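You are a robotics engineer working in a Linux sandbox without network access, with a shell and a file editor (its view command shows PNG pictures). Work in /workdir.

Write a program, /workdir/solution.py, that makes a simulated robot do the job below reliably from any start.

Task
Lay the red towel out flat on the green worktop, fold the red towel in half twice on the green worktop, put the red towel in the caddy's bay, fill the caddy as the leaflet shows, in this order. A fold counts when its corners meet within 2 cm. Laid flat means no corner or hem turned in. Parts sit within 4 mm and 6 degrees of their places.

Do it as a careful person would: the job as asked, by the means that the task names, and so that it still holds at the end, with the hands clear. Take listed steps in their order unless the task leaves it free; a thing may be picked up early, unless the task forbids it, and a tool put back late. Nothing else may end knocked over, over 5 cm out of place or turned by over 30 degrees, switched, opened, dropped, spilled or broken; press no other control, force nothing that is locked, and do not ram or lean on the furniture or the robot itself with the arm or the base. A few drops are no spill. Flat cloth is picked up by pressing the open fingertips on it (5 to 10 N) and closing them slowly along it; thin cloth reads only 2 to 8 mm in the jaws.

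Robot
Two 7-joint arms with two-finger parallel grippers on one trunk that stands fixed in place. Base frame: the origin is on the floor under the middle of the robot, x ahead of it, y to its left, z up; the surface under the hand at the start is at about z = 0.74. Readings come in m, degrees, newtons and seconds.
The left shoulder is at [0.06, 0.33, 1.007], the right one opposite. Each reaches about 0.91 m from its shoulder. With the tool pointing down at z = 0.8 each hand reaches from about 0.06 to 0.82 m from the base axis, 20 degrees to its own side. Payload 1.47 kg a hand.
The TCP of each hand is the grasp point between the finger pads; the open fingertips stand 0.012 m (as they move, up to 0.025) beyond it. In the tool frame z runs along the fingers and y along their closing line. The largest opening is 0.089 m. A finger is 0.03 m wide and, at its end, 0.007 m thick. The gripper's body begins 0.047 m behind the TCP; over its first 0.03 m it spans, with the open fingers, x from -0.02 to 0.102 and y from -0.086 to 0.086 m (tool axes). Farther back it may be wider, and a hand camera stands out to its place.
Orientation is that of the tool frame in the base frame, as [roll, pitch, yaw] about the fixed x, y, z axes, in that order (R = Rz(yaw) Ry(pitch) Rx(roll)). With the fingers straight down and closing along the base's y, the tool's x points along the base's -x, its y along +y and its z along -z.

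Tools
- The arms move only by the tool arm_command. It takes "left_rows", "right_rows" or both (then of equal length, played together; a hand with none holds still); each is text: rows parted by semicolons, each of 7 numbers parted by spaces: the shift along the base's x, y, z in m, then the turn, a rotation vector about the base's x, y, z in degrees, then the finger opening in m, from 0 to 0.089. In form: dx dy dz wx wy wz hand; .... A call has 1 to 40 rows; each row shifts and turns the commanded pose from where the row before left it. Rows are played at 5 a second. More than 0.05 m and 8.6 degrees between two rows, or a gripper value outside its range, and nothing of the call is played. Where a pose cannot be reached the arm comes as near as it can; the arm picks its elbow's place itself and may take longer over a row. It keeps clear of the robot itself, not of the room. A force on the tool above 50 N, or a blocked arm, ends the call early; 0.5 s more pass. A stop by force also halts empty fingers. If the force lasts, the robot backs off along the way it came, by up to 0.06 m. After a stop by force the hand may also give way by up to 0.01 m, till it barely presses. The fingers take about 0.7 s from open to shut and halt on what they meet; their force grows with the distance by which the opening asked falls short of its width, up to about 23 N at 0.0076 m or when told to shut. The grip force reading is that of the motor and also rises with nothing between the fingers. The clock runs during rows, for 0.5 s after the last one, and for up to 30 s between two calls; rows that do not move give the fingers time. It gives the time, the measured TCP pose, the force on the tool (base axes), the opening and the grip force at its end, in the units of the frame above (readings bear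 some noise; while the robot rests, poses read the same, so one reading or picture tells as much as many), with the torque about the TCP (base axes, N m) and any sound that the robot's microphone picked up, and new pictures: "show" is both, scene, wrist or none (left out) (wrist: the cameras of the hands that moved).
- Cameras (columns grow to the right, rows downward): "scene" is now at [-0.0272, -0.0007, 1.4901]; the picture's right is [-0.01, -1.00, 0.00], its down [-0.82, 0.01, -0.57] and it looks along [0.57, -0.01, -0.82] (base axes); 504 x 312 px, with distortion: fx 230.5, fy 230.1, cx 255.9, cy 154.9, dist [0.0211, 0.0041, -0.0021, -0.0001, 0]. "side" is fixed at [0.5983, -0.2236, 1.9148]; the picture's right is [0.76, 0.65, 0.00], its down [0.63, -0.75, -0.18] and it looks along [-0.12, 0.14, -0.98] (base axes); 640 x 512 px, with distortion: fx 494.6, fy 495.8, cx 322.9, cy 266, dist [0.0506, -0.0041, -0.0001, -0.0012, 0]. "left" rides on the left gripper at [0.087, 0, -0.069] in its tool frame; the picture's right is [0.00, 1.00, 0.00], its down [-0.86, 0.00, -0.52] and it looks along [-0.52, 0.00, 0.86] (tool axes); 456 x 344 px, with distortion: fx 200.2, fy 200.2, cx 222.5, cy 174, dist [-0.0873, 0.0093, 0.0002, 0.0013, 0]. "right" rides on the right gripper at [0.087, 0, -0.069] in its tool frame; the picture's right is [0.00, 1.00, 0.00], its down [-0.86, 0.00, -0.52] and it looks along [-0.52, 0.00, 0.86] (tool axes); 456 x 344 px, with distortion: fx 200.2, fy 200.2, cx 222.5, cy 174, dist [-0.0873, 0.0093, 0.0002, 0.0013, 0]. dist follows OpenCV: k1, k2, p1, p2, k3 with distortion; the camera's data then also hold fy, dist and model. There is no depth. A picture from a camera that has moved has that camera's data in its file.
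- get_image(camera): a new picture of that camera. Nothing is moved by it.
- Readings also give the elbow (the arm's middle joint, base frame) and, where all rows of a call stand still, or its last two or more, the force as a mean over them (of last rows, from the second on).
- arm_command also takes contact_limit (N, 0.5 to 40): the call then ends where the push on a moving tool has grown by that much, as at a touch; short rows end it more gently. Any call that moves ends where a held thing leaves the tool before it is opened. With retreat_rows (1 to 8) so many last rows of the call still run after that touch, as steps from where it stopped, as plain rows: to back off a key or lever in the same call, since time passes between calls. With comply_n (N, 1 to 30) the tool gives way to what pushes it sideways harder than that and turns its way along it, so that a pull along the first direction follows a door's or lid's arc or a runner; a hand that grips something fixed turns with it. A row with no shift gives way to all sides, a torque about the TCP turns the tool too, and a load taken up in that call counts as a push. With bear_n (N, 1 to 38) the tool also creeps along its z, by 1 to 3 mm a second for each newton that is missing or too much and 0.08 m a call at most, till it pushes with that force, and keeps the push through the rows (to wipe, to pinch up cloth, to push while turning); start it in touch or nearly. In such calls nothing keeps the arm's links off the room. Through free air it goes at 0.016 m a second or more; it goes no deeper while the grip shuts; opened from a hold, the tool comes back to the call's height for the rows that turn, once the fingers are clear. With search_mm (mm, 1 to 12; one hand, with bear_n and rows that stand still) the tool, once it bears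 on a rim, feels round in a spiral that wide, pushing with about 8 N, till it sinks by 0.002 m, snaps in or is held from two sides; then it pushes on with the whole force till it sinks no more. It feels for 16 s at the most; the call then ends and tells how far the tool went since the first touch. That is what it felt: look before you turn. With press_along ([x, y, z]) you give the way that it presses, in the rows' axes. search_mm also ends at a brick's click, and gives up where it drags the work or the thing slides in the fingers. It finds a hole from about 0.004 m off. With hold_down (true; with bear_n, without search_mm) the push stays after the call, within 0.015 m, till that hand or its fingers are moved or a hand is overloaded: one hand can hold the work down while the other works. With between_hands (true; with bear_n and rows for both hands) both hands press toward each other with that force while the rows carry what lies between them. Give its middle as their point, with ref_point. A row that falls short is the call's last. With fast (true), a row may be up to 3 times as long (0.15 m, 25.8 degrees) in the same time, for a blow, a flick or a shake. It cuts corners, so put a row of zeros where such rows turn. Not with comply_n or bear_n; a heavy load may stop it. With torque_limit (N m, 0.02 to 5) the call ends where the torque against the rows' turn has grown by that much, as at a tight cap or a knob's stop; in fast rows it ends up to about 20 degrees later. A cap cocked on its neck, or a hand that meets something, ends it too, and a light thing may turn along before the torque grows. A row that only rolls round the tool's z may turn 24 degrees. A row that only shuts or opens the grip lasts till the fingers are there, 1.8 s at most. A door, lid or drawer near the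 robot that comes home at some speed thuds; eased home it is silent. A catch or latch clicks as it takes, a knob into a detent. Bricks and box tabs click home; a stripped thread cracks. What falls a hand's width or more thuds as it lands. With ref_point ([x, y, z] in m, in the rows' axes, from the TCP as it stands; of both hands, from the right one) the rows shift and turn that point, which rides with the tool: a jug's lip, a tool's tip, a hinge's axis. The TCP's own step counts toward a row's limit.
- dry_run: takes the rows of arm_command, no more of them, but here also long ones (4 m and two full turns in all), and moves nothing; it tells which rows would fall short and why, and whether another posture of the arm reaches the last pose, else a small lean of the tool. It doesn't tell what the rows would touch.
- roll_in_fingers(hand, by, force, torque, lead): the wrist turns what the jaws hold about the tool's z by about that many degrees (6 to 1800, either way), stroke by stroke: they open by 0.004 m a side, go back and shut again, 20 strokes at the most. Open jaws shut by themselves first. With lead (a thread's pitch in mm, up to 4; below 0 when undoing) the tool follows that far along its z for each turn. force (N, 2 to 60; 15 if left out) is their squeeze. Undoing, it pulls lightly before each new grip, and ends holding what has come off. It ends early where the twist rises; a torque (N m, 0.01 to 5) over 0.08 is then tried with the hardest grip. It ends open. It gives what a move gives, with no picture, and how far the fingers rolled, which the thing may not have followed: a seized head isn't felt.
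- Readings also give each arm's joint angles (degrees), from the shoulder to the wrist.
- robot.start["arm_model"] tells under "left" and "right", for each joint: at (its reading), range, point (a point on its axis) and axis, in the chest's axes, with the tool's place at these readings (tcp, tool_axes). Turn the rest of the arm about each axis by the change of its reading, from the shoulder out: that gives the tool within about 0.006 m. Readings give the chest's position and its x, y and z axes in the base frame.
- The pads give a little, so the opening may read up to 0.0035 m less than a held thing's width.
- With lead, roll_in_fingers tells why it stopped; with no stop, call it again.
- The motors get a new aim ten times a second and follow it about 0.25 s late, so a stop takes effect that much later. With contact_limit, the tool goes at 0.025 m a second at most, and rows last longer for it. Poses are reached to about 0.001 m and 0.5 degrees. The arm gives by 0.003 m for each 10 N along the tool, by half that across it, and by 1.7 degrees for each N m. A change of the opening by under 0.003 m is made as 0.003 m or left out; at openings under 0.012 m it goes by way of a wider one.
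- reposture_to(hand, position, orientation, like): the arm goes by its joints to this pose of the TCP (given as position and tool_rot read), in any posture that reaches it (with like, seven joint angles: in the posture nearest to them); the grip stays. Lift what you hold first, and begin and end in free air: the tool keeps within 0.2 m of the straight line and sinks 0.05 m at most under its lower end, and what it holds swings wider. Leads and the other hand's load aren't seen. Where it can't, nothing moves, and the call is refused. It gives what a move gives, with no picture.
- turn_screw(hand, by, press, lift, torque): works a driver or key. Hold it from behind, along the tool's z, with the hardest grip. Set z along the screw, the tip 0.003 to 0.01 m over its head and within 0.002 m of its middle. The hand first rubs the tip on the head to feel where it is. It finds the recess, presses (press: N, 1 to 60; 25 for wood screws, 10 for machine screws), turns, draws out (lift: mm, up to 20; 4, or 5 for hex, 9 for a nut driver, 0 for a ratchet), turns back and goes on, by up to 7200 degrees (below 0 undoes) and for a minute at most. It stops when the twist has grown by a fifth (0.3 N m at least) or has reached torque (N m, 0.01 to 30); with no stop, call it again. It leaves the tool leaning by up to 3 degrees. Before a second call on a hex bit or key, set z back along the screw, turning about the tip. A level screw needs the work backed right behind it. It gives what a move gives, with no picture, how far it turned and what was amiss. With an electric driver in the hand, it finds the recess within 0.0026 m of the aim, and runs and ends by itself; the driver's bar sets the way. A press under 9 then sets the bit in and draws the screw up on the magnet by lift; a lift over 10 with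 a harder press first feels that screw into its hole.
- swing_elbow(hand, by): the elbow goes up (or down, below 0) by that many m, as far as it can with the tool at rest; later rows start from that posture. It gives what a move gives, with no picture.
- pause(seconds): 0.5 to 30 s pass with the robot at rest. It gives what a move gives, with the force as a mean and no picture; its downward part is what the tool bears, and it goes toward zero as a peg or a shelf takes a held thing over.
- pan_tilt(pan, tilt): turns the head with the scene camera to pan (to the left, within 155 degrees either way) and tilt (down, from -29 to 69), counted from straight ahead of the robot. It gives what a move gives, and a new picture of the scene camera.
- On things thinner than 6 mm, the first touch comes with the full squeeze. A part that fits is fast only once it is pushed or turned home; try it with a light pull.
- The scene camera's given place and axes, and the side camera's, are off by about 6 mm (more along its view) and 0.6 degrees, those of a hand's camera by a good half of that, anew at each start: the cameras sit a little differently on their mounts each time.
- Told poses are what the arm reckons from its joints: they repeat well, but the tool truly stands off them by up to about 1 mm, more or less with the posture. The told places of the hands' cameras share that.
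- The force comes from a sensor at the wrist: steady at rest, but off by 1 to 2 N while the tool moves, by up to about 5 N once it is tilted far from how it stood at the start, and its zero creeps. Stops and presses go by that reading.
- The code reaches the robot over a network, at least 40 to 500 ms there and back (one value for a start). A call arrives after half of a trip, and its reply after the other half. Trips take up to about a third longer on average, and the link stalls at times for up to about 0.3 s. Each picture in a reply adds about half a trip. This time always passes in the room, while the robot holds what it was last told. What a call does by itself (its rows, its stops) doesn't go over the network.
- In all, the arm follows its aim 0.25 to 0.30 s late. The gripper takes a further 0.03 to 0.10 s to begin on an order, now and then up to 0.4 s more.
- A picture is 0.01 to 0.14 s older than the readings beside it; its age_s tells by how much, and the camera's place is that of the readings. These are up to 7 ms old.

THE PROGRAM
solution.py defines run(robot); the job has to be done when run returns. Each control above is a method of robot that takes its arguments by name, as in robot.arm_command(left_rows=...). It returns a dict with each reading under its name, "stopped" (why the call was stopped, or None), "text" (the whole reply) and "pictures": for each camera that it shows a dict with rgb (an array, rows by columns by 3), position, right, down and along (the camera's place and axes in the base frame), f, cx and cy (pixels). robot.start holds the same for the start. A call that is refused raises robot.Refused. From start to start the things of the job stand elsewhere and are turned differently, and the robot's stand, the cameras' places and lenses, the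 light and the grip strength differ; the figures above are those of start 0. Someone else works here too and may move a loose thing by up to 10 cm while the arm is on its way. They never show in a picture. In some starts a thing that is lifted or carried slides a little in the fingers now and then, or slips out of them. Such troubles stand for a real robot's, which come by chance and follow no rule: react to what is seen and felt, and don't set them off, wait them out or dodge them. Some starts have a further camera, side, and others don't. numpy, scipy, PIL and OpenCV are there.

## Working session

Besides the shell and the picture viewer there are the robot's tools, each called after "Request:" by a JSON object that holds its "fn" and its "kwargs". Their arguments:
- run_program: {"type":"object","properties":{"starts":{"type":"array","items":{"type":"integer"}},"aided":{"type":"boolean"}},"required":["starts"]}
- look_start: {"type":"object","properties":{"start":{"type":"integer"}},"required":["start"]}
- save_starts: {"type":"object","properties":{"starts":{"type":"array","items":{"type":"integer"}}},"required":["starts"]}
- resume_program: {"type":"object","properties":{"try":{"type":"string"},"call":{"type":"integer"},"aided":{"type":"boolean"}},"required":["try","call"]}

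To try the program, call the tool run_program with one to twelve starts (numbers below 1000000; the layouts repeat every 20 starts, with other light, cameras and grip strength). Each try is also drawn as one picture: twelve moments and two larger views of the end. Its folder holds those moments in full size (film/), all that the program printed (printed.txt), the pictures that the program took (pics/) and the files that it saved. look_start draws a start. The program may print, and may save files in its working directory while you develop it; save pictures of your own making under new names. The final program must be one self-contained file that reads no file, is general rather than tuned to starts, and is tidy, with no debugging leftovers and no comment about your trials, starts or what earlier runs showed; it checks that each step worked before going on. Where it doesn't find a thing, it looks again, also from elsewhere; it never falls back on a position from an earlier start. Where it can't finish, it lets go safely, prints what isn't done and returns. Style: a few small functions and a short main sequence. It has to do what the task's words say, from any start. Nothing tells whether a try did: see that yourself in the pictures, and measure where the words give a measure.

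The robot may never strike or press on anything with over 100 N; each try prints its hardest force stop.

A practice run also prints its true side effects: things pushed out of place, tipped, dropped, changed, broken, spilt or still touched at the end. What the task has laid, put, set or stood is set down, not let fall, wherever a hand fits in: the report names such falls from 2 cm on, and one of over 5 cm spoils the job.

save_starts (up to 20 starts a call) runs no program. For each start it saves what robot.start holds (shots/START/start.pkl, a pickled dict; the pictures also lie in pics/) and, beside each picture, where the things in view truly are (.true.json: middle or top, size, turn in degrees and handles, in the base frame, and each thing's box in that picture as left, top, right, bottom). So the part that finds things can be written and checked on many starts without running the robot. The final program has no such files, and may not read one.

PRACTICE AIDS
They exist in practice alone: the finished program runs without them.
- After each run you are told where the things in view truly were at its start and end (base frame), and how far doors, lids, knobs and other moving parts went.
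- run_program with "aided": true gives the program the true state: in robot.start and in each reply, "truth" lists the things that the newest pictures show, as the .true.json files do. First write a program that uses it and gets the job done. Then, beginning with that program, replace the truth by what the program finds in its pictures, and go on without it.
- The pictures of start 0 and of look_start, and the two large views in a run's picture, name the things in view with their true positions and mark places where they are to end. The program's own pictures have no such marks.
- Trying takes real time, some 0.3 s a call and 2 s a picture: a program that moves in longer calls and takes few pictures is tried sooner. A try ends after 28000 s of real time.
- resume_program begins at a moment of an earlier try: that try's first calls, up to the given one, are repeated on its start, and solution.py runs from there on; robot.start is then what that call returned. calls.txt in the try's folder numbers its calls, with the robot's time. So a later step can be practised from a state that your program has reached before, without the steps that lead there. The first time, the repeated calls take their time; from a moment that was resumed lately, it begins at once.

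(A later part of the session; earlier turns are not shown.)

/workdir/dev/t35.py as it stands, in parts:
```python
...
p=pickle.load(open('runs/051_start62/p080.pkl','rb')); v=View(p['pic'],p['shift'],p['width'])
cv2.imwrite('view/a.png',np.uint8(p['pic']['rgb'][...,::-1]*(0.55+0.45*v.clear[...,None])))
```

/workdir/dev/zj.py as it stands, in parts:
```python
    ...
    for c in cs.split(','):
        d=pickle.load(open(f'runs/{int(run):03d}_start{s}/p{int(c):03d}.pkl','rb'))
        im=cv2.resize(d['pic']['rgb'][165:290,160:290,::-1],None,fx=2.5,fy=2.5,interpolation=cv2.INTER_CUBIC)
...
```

Request:
{"fn": "run_program", "kwargs": {"starts": [83,84,81,82,85,86,88,90,91,92,94,95], "aided": true}}

```text
start 83: the program ran to its end; ended at 252 s after 95 calls; force stops 0; side effects: cd towel is still touched; picture: runs/052_start83/film.png
truly, at the start (base frame, m): red towel middle [0.557, 0.456, 0.757], its own corners [[0.528, 0.535, 0.741], [0.451, 0.417, 0.741], [0.555, 0.313, 0.741], [0.725, 0.423, 0.741]], 34% lying open; green worktop top [0.56, 0.0, 0.74], turned 90.0 degrees; caddy's bay top [0.465, -0.241, 0.746], turned -87.0 degrees; barbecue caddy middle [0.466, -0.275, 0.757], turned -87.0 degrees; ketchup bottle middle [0.433, -0.594, 0.818], turned 78.0 degrees; mustard bottle middle [0.336, -0.513, 0.818], turned -176.0 degrees; salt pot middle [0.457, -0.489, 0.781], turned -4.0 degrees; pepper pot middle [0.558, -0.584, 0.781], turned 102.0 degrees
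truly, at the end (base frame, m): red towel middle [0.418, 0.068, 0.791], its own corners [[0.448, 0.15, 0.816], [0.444, 0.139, 0.816], [0.452, 0.142, 0.819], [0.45, 0.148, 0.817]], 15% lying open; green worktop top [0.56, 0.0, 0.74], turned 90.0 degrees; caddy's bay top [0.465, -0.241, 0.746], turned -87.0 degrees; barbecue caddy middle [0.466, -0.275, 0.757], turned -87.0 degrees; ketchup bottle middle [0.433, -0.594, 0.818], turned 78.0 degrees; mustard bottle middle [0.336, -0.513, 0.818], turned -176.0 degrees; salt pot middle [0.457, -0.489, 0.781], turned -4.0 degrees; pepper pot middle [0.558, -0.584, 0.781], turned 102.0 degrees

start 84: the program ran to its end; ended at 224 s after 94 calls; force stops 0; side effects: cd towel is still touched; picture: runs/052_start84/film.png
truly, at the start (base frame, m): red towel middle [0.388, 0.388, 0.757], its own corners [[0.362, 0.458, 0.741], [0.262, 0.346, 0.741], [0.398, 0.252, 0.741], [0.566, 0.396, 0.741]], 37% lying open; green worktop top [0.46, 0.0, 0.74], turned 90.0 degrees; caddy's bay top [0.352, -0.199, 0.746], turned -82.0 degrees; barbecue caddy middle [0.357, -0.233, 0.757], turned -82.0 degrees; ketchup bottle middle [0.325, -0.621, 0.818], turned 20.0 degrees; mustard bottle middle [0.445, -0.474, 0.818], turned 52.0 degrees; salt pot middle [0.445, -0.58, 0.781], turned 120.0 degrees; pepper pot middle [0.325, -0.516, 0.781], turned -9.0 degrees; leaflet middle [0.634, -0.34, 0.873], turned -90.0 degrees
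truly, at the end (base frame, m): red towel middle [0.385, 0.118, 0.79], its own corners [[0.405, 0.202, 0.815], [0.405, 0.198, 0.789], [0.409, 0.193, 0.807], [0.407, 0.202, 0.818]], 15% lying open; green worktop top [0.46, 0.0, 0.74], turned 90.0 degrees; caddy's bay top [0.352, -0.199, 0.746], turned -82.0 degrees; barbecue caddy middle [0.357, -0.233, 0.757], turned -82.0 degrees; ketchup bottle middle [0.325, -0.621, 0.818], turned 20.0 degrees; mustard bottle middle [0.445, -0.474, 0.818], turned 52.0 degrees; salt pot middle [0.445, -0.58, 0.781], turned 120.0 degrees; pepper pot middle [0.325, -0.516, 0.781], turned -9.0 degrees

start 81: the program ran to its end; ended at 403 s after 169 calls; force stops 0; side effects: cd towel is still touched; picture: runs/052_start81/film.png
truly, at the start (base frame, m): red towel middle [0.628, 0.329, 0.759], its own corners [[0.579, 0.387, 0.741], [0.555, 0.257, 0.746], [0.681, 0.203, 0.741], [0.742, 0.36, 0.741]], 29% lying open; green worktop top [0.66, -0.05, 0.74], turned 90.0 degrees; caddy's bay top [0.537, -0.288, 0.746], turned -91.0 degrees; barbecue caddy middle [0.537, -0.322, 0.757], turned -91.0 degrees; ketchup bottle middle [0.461, -0.665, 0.818], turned 3.0 degrees; mustard bottle middle [0.409, -0.532, 0.818], turned -59.0 degrees; salt pot middle [0.645, -0.568, 0.781], turned 0.0 degrees; pepper pot middle [0.558, -0.551, 0.781], turned 126.0 degrees
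truly, at the end (base frame, m): red towel middle [0.524, 0.009, 0.789], its own corners [[0.558, 0.09, 0.814], [0.557, 0.087, 0.81], [0.564, 0.083, 0.817], [0.562, 0.086, 0.818]], 16% lying open; green worktop top [0.66, -0.05, 0.74], turned 90.0 degrees; caddy's bay top [0.537, -0.288, 0.746], turned -91.0 degrees; barbecue caddy middle [0.537, -0.322, 0.757], turned -91.0 degrees; ketchup bottle middle [0.461, -0.665, 0.818], turned 3.0 degrees; mustard bottle middle [0.409, -0.532, 0.818], turned -59.0 degrees; salt pot middle [0.645, -0.568, 0.781], turned 0.0 degrees; pepper pot middle [0.558, -0.551, 0.781], turned 126.0 degrees

start 82: the program ran to its end; ended at 217 s after 95 calls; force stops 0; side effects: cd towel is still touched; picture: runs/052_start82/film.png
truly, at the start (base frame, m): red towel middle [0.57, 0.378, 0.758], its own corners [[0.543, 0.437, 0.741], [0.489, 0.319, 0.745], [0.586, 0.237, 0.741], [0.718, 0.402, 0.741]], 32% lying open; green worktop top [0.61, 0.0, 0.74], turned 90.0 degrees; caddy's bay top [0.507, -0.226, 0.746], turned -87.0 degrees; barbecue caddy middle [0.509, -0.26, 0.757], turned -87.0 degrees; ketchup bottle middle [0.487, -0.582, 0.818], turned -137.0 degrees; mustard bottle middle [0.615, -0.574, 0.818], turned 15.0 degrees; salt pot middle [0.402, -0.536, 0.781], turned 69.0 degrees; pepper pot middle [0.527, -0.498, 0.781], turned -164.0 degrees; leaflet middle [0.773, -0.336, 0.873], turned -91.0 degrees
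truly, at the end (base frame, m): red towel middle [0.475, 0.082, 0.788], its own corners [[0.496, 0.163, 0.818], [0.494, 0.153, 0.815], [0.5, 0.156, 0.812], [0.497, 0.155, 0.817]], 16% lying open; green worktop top [0.61, 0.0, 0.74], turned 90.0 degrees; caddy's bay top [0.507, -0.226, 0.746], turned -87.0 degrees; barbecue caddy middle [0.509, -0.26, 0.757], turned -87.0 degrees; ketchup bottle middle [0.487, -0.582, 0.818], turned -137.0 degrees; mustard bottle middle [0.615, -0.574, 0.818], turned 15.0 degrees; salt pot middle [0.402, -0.536, 0.781], turned 69.0 degrees; pepper pot middle [0.527, -0.498, 0.781], turned -164.0 degrees

start 85: the program ran to its end; ended at 231 s after 94 calls; force stops 0; side effects: cd towel is still touched; picture: runs/052_start85/film.png
truly, at the start (base frame, m): red towel middle [0.605, 0.319, 0.757], its own corners [[0.588, 0.396, 0.741], [0.486, 0.282, 0.742], [0.6, 0.181, 0.741], [0.759, 0.324, 0.741]], 33% lying open; green worktop top [0.61, -0.05, 0.74], turned 90.0 degrees; caddy's bay top [0.512, -0.293, 0.746], turned -91.0 degrees; barbecue caddy middle [0.511, -0.327, 0.757], turned -91.0 degrees; ketchup bottle middle [0.63, -0.543, 0.818], turned -96.0 degrees; mustard bottle middle [0.473, -0.614, 0.818], turned 59.0 degrees; salt pot middle [0.566, -0.631, 0.781], turned 80.0 degrees; pepper pot middle [0.539, -0.516, 0.781], turned 92.0 degrees; leaflet middle [0.784, -0.39, 0.873], turned -90.0 degrees
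truly, at the end (base frame, m): red towel middle [0.478, 0.013, 0.79], its own corners [[0.505, 0.091, 0.815], [0.499, 0.085, 0.813], [0.507, 0.082, 0.818], [0.506, 0.091, 0.816]], 15% lying open; green worktop top [0.61, -0.05, 0.74], turned 90.0 degrees; caddy's bay top [0.512, -0.293, 0.746], turned -91.0 degrees; barbecue caddy middle [0.511, -0.327, 0.757], turned -91.0 degrees; ketchup bottle middle [0.63, -0.543, 0.818], turned -96.0 degrees; mustard bottle middle [0.473, -0.614, 0.818], turned 59.0 degrees; salt pot middle [0.566, -0.631, 0.781], turned 80.0 degrees; pepper pot middle [0.539, -0.516, 0.781], turned 92.0 degrees

start 86: the program ran to its end; ended at 325 s after 122 calls; force stops 0; side effects: cd towel is still touched; picture: runs/052_start86/film.png
truly, at the start (base frame, m): red towel middle [0.546, 0.381, 0.757], its own corners [[0.506, 0.434, 0.741], [0.43, 0.304, 0.741], [0.553, 0.225, 0.741], [0.695, 0.439, 0.741]], 35% lying open; green worktop top [0.56, -0.05, 0.74], turned 90.0 degrees; caddy's bay top [0.463, -0.212, 0.746], turned -89.0 degrees; barbecue caddy middle [0.463, -0.246, 0.757], turned -89.0 degrees; ketchup bottle middle [0.455, -0.509, 0.818], turned 122.0 degrees; mustard bottle middle [0.392, -0.653, 0.818], turned -141.0 degrees; salt pot middle [0.474, -0.661, 0.781], turned -30.0 degrees; pepper pot middle [0.573, -0.514, 0.781], turned 95.0 degrees
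truly, at the end (base frame, m): red towel middle [0.413, 0.087, 0.769], its own corners [[0.448, 0.157, 0.814], [0.45, 0.149, 0.806], [0.49, 0.174, 0.742], [0.488, 0.171, 0.741]], 23% lying open; green worktop top [0.56, -0.05, 0.74], turned 90.0 degrees; caddy's bay top [0.463, -0.212, 0.746], turned -89.0 degrees; barbecue caddy middle [0.463, -0.246, 0.757], turned -89.0 degrees; ketchup bottle middle [0.455, -0.509, 0.818], turned 122.0 degrees; mustard bottle middle [0.392, -0.653, 0.818], turned -141.0 degrees; salt pot middle [0.474, -0.661, 0.781], turned -30.0 degrees; pepper pot middle [0.573, -0.514, 0.781], turned 95.0 degrees

start 88: the program ran to its end; ended at 356 s after 134 calls; force stops 0; side effects: cd towel is still touched; picture: runs/052_start88/film.png
truly, at the start (base frame, m): red towel middle [0.552, 0.279, 0.759], its own corners [[0.498, 0.333, 0.741], [0.463, 0.2, 0.741], [0.589, 0.159, 0.741], [0.71, 0.315, 0.741]], 30% lying open; green worktop top [0.61, -0.1, 0.74], turned 90.0 degrees; caddy's bay top [0.525, -0.334, 0.746], turned -180.0 degrees; barbecue caddy middle [0.491, -0.335, 0.757], turned -180.0 degrees; ketchup bottle middle [0.471, -0.525, 0.818], turned -9.0 degrees; mustard bottle middle [0.595, -0.568, 0.818], turned 14.0 degrees; salt pot middle [0.638, -0.655, 0.781], turned 160.0 degrees; pepper pot middle [0.428, -0.629, 0.781], turned 45.0 degrees
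truly, at the end (base frame, m): red towel middle [0.49, 0.005, 0.791], its own corners [[0.518, 0.073, 0.817], [0.518, 0.078, 0.819], [0.514, 0.081, 0.817], [0.511, 0.077, 0.818]], 16% lying open; green worktop top [0.61, -0.1, 0.74], turned 90.0 degrees; caddy's bay top [0.525, -0.334, 0.746], turned -180.0 degrees; barbecue caddy middle [0.491, -0.335, 0.757], turned -180.0 degrees; ketchup bottle middle [0.471, -0.525, 0.818], turned -9.0 degrees; mustard bottle middle [0.595, -0.568, 0.818], turned 14.0 degrees; salt pot middle [0.638, -0.655, 0.781], turned 160.0 degrees; pepper pot middle [0.428, -0.629, 0.781], turned 45.0 degrees

start 90: the program ran to its end; ended at 293 s after 122 calls; force stops 0; side effects: cd towel is still touched; picture: runs/052_start90/film.png
truly, at the start (base frame, m): red towel middle [0.553, 0.315, 0.758], its own corners [[0.49, 0.348, 0.741], [0.478, 0.2, 0.742], [0.646, 0.228, 0.741], [0.682, 0.42, 0.741]], 33% lying open; green worktop top [0.61, -0.1, 0.74], turned 90.0 degrees; caddy's bay top [0.501, -0.291, 0.746], turned -94.0 degrees; barbecue caddy middle [0.498, -0.325, 0.757], turned -94.0 degrees; ketchup bottle middle [0.406, -0.661, 0.818], turned 102.0 degrees; mustard bottle middle [0.494, -0.585, 0.818], turned -156.0 degrees; salt pot middle [0.634, -0.576, 0.781], turned -107.0 degrees; pepper pot middle [0.655, -0.66, 0.781], turned -117.0 degrees
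truly, at the end (base frame, m): red towel middle [0.467, 0.021, 0.787], its own corners [[0.533, 0.091, 0.812], [0.497, 0.1, 0.815], [0.49, 0.105, 0.813], [0.494, 0.101, 0.801]], 17% lying open; green worktop top [0.61, -0.1, 0.74], turned 90.0 degrees; caddy's bay top [0.501, -0.291, 0.746], turned -94.0 degrees; barbecue caddy middle [0.498, -0.325, 0.757], turned -94.0 degrees; ketchup bottle middle [0.406, -0.661, 0.818], turned 102.0 degrees; mustard bottle middle [0.494, -0.585, 0.818], turned -156.0 degrees; salt pot middle [0.634, -0.576, 0.781], turned -107.0 degrees; pepper pot middle [0.655, -0.66, 0.781], turned -117.0 degrees

start 91: the program ran to its end; ended at 223 s after 99 calls; force stops 0; side effects: cd towel is still touched; picture: runs/052_start91/film.png
truly, at the start (base frame, m): red towel middle [0.485, 0.474, 0.756], its own corners [[0.452, 0.539, 0.741], [0.383, 0.419, 0.745], [0.487, 0.331, 0.741], [0.667, 0.466, 0.741]], 36% lying open; green worktop top [0.51, 0.0, 0.74], turned 90.0 degrees; caddy's bay top [0.401, -0.184, 0.746], turned -95.0 degrees; barbecue caddy middle [0.398, -0.218, 0.757], turned -95.0 degrees; ketchup bottle middle [0.387, -0.423, 0.818], turned -17.0 degrees; mustard bottle middle [0.404, -0.585, 0.818], turned -141.0 degrees; salt pot middle [0.503, -0.452, 0.781], turned -97.0 degrees; pepper pot middle [0.494, -0.591, 0.781], turned -114.0 degrees; leaflet middle [0.684, -0.34, 0.873], turned -90.0 degrees
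truly, at the end (base frame, m): red towel middle [0.387, 0.134, 0.789], its own corners [[0.416, 0.211, 0.812], [0.414, 0.206, 0.81], [0.421, 0.205, 0.813], [0.418, 0.208, 0.813]], 16% lying open; green worktop top [0.51, 0.0, 0.74], turned 90.0 degrees; caddy's bay top [0.401, -0.184, 0.746], turned -95.0 degrees; barbecue caddy middle [0.398, -0.218, 0.757], turned -95.0 degrees; ketchup bottle middle [0.387, -0.423, 0.818], turned -17.0 degrees; mustard bottle middle [0.404, -0.585, 0.818], turned -141.0 degrees; salt pot middle [0.503, -0.452, 0.781], turned -97.0 degrees; pepper pot middle [0.494, -0.591, 0.781], turned -114.0 degrees

start 92: the program ran to its end; ended at 312 s after 134 calls; force stops 0; side effects: cd towel is still touched; picture: runs/052_start92/film.png
truly, at the start (base frame, m): red towel middle [0.523, 0.395, 0.756], its own corners [[0.462, 0.449, 0.741], [0.446, 0.302, 0.741], [0.613, 0.292, 0.741], [0.666, 0.489, 0.741]], 34% lying open; green worktop top [0.56, 0.05, 0.74], turned 90.0 degrees; caddy's bay top [0.456, -0.18, 0.746], turned -93.0 degrees; barbecue caddy middle [0.454, -0.214, 0.757], turned -93.0 degrees; ketchup bottle middle [0.444, -0.554, 0.818], turned -80.0 degrees; mustard bottle middle [0.433, -0.45, 0.818], turned 172.0 degrees; salt pot middle [0.536, -0.424, 0.781], turned -120.0 degrees; pepper pot middle [0.327, -0.501, 0.781], turned -82.0 degrees; leaflet middle [0.73, -0.274, 0.873], turned -90.0 degrees
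truly, at the end (base frame, m): red towel middle [0.432, 0.135, 0.79], its own corners [[0.459, 0.206, 0.81], [0.456, 0.214, 0.818], [0.453, 0.213, 0.816], [0.452, 0.214, 0.815]], 16% lying open; green worktop top [0.56, 0.05, 0.74], turned 90.0 degrees; caddy's bay top [0.456, -0.18, 0.746], turned -93.0 degrees; barbecue caddy middle [0.454, -0.214, 0.757], turned -93.0 degrees; ketchup bottle middle [0.444, -0.554, 0.818], turned -80.0 degrees; mustard bottle middle [0.433, -0.45, 0.818], turned 172.0 degrees; salt pot middle [0.536, -0.424, 0.781], turned -120.0 degrees; pepper pot middle [0.327, -0.501, 0.781], turned -82.0 degrees

start 94: the program ran to its end; ended at 283 s after 126 calls; force stops 0; side effects: none; picture: runs/052_start94/film.png
truly, at the start (base frame, m): red towel middle [0.505, 0.402, 0.757], its own corners [[0.456, 0.449, 0.741], [0.416, 0.357, 0.75], [0.579, 0.285, 0.741], [0.656, 0.476, 0.741]], 33% lying open; green worktop top [0.51, -0.05, 0.74], turned 90.0 degrees; caddy's bay top [0.404, -0.221, 0.746], turned -102.0 degrees; barbecue caddy middle [0.397, -0.254, 0.757], turned -102.0 degrees; ketchup bottle middle [0.288, -0.48, 0.818], turned -152.0 degrees; mustard bottle middle [0.402, -0.519, 0.818], turned -57.0 degrees; salt pot middle [0.321, -0.585, 0.781], turned -44.0 degrees; pepper pot middle [0.436, -0.624, 0.781], turned 158.0 degrees
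truly, at the end (base frame, m): red towel middle [0.399, -0.255, 0.756], its own corners [[0.499, -0.312, 0.757], [0.494, -0.308, 0.749], [0.43, -0.318, 0.748], [0.429, -0.319, 0.747]], 20% lying open; green worktop top [0.51, -0.05, 0.74], turned 90.0 degrees; caddy's bay top [0.404, -0.221, 0.746], turned -102.0 degrees; barbecue caddy middle [0.397, -0.254, 0.757], turned -102.0 degrees; ketchup bottle middle [0.288, -0.48, 0.818], turned -152.0 degrees; mustard bottle middle [0.402, -0.519, 0.818], turned -57.0 degrees; salt pot middle [0.321, -0.585, 0.781], turned -44.0 degrees; pepper pot middle [0.436, -0.624, 0.781], turned 158.0 degrees; leaflet middle [0.682, -0.356, 0.873], turned -90.0 degrees

start 95: the program ran to its end; ended at 224 s after 97 calls; force stops 0; side effects: cd towel is still touched; picture: runs/052_start95/film.png
truly, at the start (base frame, m): red towel middle [0.66, 0.312, 0.757], its own corners [[0.624, 0.392, 0.741], [0.568, 0.256, 0.742], [0.686, 0.185, 0.741], [0.804, 0.343, 0.741]], 31% lying open; green worktop top [0.66, -0.1, 0.74], turned 90.0 degrees; caddy's bay top [0.542, -0.27, 0.746], turned -91.0 degrees; barbecue caddy middle [0.541, -0.304, 0.757], turned -91.0 degrees; ketchup bottle middle [0.502, -0.676, 0.818], turned -179.0 degrees; mustard bottle middle [0.548, -0.514, 0.818], turned -57.0 degrees; salt pot middle [0.648, -0.497, 0.781], turned -50.0 degrees; pepper pot middle [0.47, -0.562, 0.781], turned 12.0 degrees
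truly, at the end (base frame, m): red towel middle [0.522, 0.035, 0.79], its own corners [[0.549, 0.113, 0.82], [0.545, 0.106, 0.818], [0.552, 0.106, 0.818], [0.549, 0.106, 0.818]], 16% lying open; green worktop top [0.66, -0.1, 0.74], turned 90.0 degrees; caddy's bay top [0.542, -0.27, 0.746], turned -91.0 degrees; barbecue caddy middle [0.541, -0.304, 0.757], turned -91.0 degrees; ketchup bottle middle [0.502, -0.676, 0.818], turned -179.0 degrees; mustard bottle middle [0.548, -0.514, 0.818], turned -57.0 degrees; salt pot middle [0.648, -0.497, 0.781], turned -50.0 degrees; pepper pot middle [0.47, -0.562, 0.781], turned 12.0 degrees
```

```bash
cd /workdir; python3 dev/t28.py 52 | tr -d '\n' | sed -E 's/\| END MAX [0-9]+ /\n/g; s/ +/ /g; s/#[0-9]+ corner [^#]*//g; s/halves [^ ]* //g; s/tugs[0-9]+ //g' | cut -c1-260; tail -5 runs/052_start82/log.txt | cut -c1-300
```

```text
81 0.025 25 20 f9.7 scrape#46 f9.9 scrape#74 f3.8 sk7.7 sk6.4 sk3.1 shear1,1 p28,28 F1 -3,-2|-3,-2 p25,25 #157 [44,55]>-2,-6 #163 stack 163,225 -4,-1|10,-4 MAX 19 p120 #165 FAILED the towel slipped fai11 
82 0.045 25 20 f4.6 sk4.8 shear4,5 p25,25 F1 -4,-3|-5,-5 p25,27 #83 [24,55]>-3,-4 #89 stack 165,223 -3,-3|8,0 MAX 19 p67 #91 FAILED the towel slipped fai11 
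83 0.025 0 20 f3.4 sk4.6 shear4,4 p23,23 F1 -6,-4|-6,-7 p20,29 #83 [44,55]>0,-3 #89 stack 160,228 -6,-4|6,-5 MAX 16 p81 #91 FAILED the towel slipped fai12 
84 0.045 0 20 f4.8 sk16.3 sk11.0 sk4.9 shear6,4 p63,23 F1 2,-5|-9,-6 p23,32 #81 [24,55]>4,-6 #87 stack 158,226 1,-6|15,-13 MAX 20 p107 #89 FAILED the towel slipped fai29 
85 0.025 0 20 f5.5 sk-0.7 shear1,0 p23,23 F1 -5,-2|-3,-2 p23,32 #82 [44,55]>1,-4 #88 stack 167,228 -5,-1|9,-11 MAX 25 p72 #90 FAILED the towel slipped fai10 
86 0.045 0 20 f59.2 scrape#42 f3.5 sk1.4 shear2,0 p27,27 F1 2,0|3,1 p23,27 #109 [24,55]>3,-10 #115 stack 168,224 -6,-5|3,1 MAX 30 p120 #117 FAILED the towel slipped fai85 
88 0.025 25 20 f28.1 scrape#42 f3.3 sk-9.1 sk-6.3 sk-4.0 shear-6,0 p26,26 F1 3,-2|6,-1 p23,23 #122 [44,55]>1,-1 #128 stack 163,227 -7,9|6,-1 MAX 23 p79 #130 FAILED the towel slipped fai9 
90 0.045 25 20 f47.1 scrape#43 f4.2 sk2.6 shear1,2 p53,24 F1 6,5|-3,5 p24,27 #110 [24,55]>1,4 #116 stack 156,226 2,58|-2,5 MAX 69 p121 #118 FAILED the towel slipped fai44 
91 0.025 0 14 f5.5 sk20.7 sk15.5 sk7.3 shear3,6 p24,24 F1 -5,-4|-6,-4 p24,24 #86 [44,55]>0,-2 #92 stack 158,225 -5,-3|6,-8 MAX 15 p92 #94 FAILED the towel slipped fai8 
92 0.045 0 14 f30.0 scrape#43 f5.2 sk-9.5 sk-7.6 sk-4.5 shear-3,-2 p24,24 F1 3,-2|5,-2 p24,27 #121 [24,55]>-3,-4 #127 stack 162,224 -14,16|5,-1 MAX 25 p80 #129 FAILED the towel slipped fai12 
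94 0.025 25 14 f6.3 sk6.8 sk4.4 shear5,4 p25,25 F1 -6,-3|-6,-3 p25,21 p25,32 #93 [44,55]>-5,-6 REC REC #106 stack 168,222 -7,-4|5,4 MAX 43 p72 LB0.0 rai27 han31 in 71 ope69 bay 5330 0 #126 stowed MAX 71 
95 0.045 25 14 f5.5 sk3.2 shear5,4 p24,24 F1 -5,-3|-4,-5 p24,24 #81 [24,55]>1,-3 REC #90 stack 164,222 -5,-2|6,1 MAX 18 p96 #92 FAILED the towel slipped fai8 
#93 t=214.8 (3.5) R [0.495 0.151 0.768] [88  1  1] F[-4.2, 0.2, 19.9] w0.0067 j[ 33  50  21  80 -20  52 -29] 
pinched [0.0067]
#94 t=216.8 (2.0) R [0.494 0.145 0.852] [88  0  0] F[0.0, -0.2, -0.6] w0.0067 j[ 32  42  23  78 -17  62 -31] 
FAILED the towel slipped
#95 snap [[496, 163, 818], [494, 153, 815], [500, 156, 812], [497, 155, 817]] failed
```

```bash
cd /workdir; python3 dev/t34.py 52 | cut -c5-; grep -B3 -A3 RECOV runs/052_start94/log.txt | cut -c1-210 | head -12; A=""; for s in 81 82 83 84 85 86 88 90 91 92 94 95; do c=$(grep -B1 "^landing" runs/052_start$s/log.txt | head -1 | sed -E 's/#([0-9]+) .*/\1/');  e=$(grep -B1 "^stack" runs/052_start$s/log.txt | head -1 | sed -E 's/#([0-9]+) .*/\1/'); A="$A 52:$s:$c,$e"; done; cat > dev/ms.py <<'P'
# ms.py cols specs : small crops of hand pictures
import sys,pickle,cv2,numpy as np
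ims=[]; cols=int(sys.argv[1])
for spec in sys.argv[2:]:
    run,s,cs=spec.split(':')
    for c in cs.split(','):
        d=pickle.load(open(f'runs/{int(run):03d}_start{s}/p{int(c):03d}.pkl','rb')); im=d['pic']['rgb'][...,::-1]
        im=cv2.resize(im[60:300,90:410] if d['width']<0.02 else im[35:170,135:315],(224,168),interpolation=cv2.INTER_AREA)
        cv2.putText(im,f"{s}:{c}",(3,14),0,0.45,(0,255,255),1); ims.append(im)
while len(ims)%cols: ims.append(ims[0]*0)
cv2.imwrite('view/a.png',np.vstack([np.hstack(ims[i:i+cols]) for i in range(0,len(ims),cols)]))
P
python3 dev/ms.py 6 $A
```

```text
start81 F1 -3,-2 p25 | U 57,-3,26 D 55,-5,22 | U 58,-9,27 D 50,-5,20 | stack -4,-1  11,-11  1,-7
start82 F1 -5,-5 p27 | U 37,-4,26 D 35,-7,24 | U 39,-1,27 D 33,-3,23 | stack -3,-3  13,-13  5,-13
start83 F1 -6,-7 p29 | U 56,-16,25 D 54,-17,21 | U 54,-16,20 D 49,-15,13 | stack -6,-4  10,-8  4,-3
start84 F1 -9,-6 p32 | U 36,3,27 D 38,-1,20 | U 38,5,25 D 35,-6,20 | stack 1,-6  13,-14  -2,-1
start85 F1 -3,-2 p32 | U 55,16,-11 D 57,-4,15 | U 52,19,-3 D 49,-14,19 | stack -5,-1  9,-12  0,-1
start86 F1 -2,0 p27 | U 37,-1,18 D 35,-6,16 | U 40,1,19 D 35,-4,18 | stack -3,-1  14,-19  8,-24
start88 F1 -3,2 p23 | U 55,-9,21 D 52,-14,22 | U 57,-5,21 D 52,-7,20 | stack -6,1  11,-14  4,-5
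start90 F1 -6,-5 p27 | U 31,13,-11 D 36,0,16 | U 20,27,-11 D 29,5,22 | stack 2,-5  -1,-60  1,-2
start91 F1 -6,-4 p24 | U 55,0,21 D 55,-5,11 | U 53,-6,12 D 46,-16,10 | stack -5,-3  7,-12  1,-4
start92 F1 -3,2 p27 | U 35,-4,22 D 34,-6,21 | U 38,-3,22 D 33,-4,22 | stack -5,1  13,-16  -1,0
start94 F1 -6,-3 p21 p32 | U 56,-7,-24 D 50,-11,-31 | U 45,-13,-6 D 38,-12,-9 | stack -7,-4  3,-39  -2,-43
start95 F1 -4,-5 p24 | U 37,-3,27 D 32,-11,24 | U 39,0,28 D 32,-9,24 | stack -5,-2  11,-10  5,-11
#94 t=222.2 (1.5) R [0.368 0.145 0.778] [  2   1 -25] F[-0.3, -0.2, 0.5] w0.0203 j[ 49  51  20  74 -27  81  73] 
#95 t=224.9 (2.7) R [0.367 0.184 0.85 ] [  2   1 -25] F[-0.5, 0.0, 0.5] w0.0203 j[ 55  55  19  54 -25  96  70] 
#96 t=225.7 (0.8) R [0.367 0.183 0.855] [  2   1 -25] F[-0.2, -0.1, 0.4] w0.0203 j[ 55  55  19  54 -25  97  69]  right hand out of reach, approached as far as the arm can: row 1 (row 1: the arm would meet the o
RECOVER right
#97 t=226.6 (0.9) R [0.367 0.183 0.855] [  2   1 -25] F[-0.2, -0.1, 0.4] w0.0887 j[ 55  55  19  54 -25  97  69]  right hand out of reach, approached as far as the arm can: row 1 (row 1: the arm would meet the o
#98 t=229.4 reposture right [-0.1, -43.0, 0.0, 107.2, 0.1, 95.7, 0.1] None
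#99 t=231.5 (2.1) R [ 0.343 -0.296  1.066] [ 0 12  0] F[-0.5, -0.3, 0.5] w0.0887 j[  1 -49   5 143   2  74   4] 
#100 look right [[411, 181, 743], [404, 177, 741], [414, 142, 743], [409, 138, 744]] 0.25
caddy match 0.83256555
#101 t=235.5 (4.0) R [0.259 0.082 0.914] [ 0 20  0] F[-0.3, -0.4, 0.1] w0.0887 j[-15 -29  83 132  14  44  59] 
RECOVER right
#102 t=236.8 swing right [-0.116  0.086  0.26 ] [-0.055  0.06   0.286] None
```

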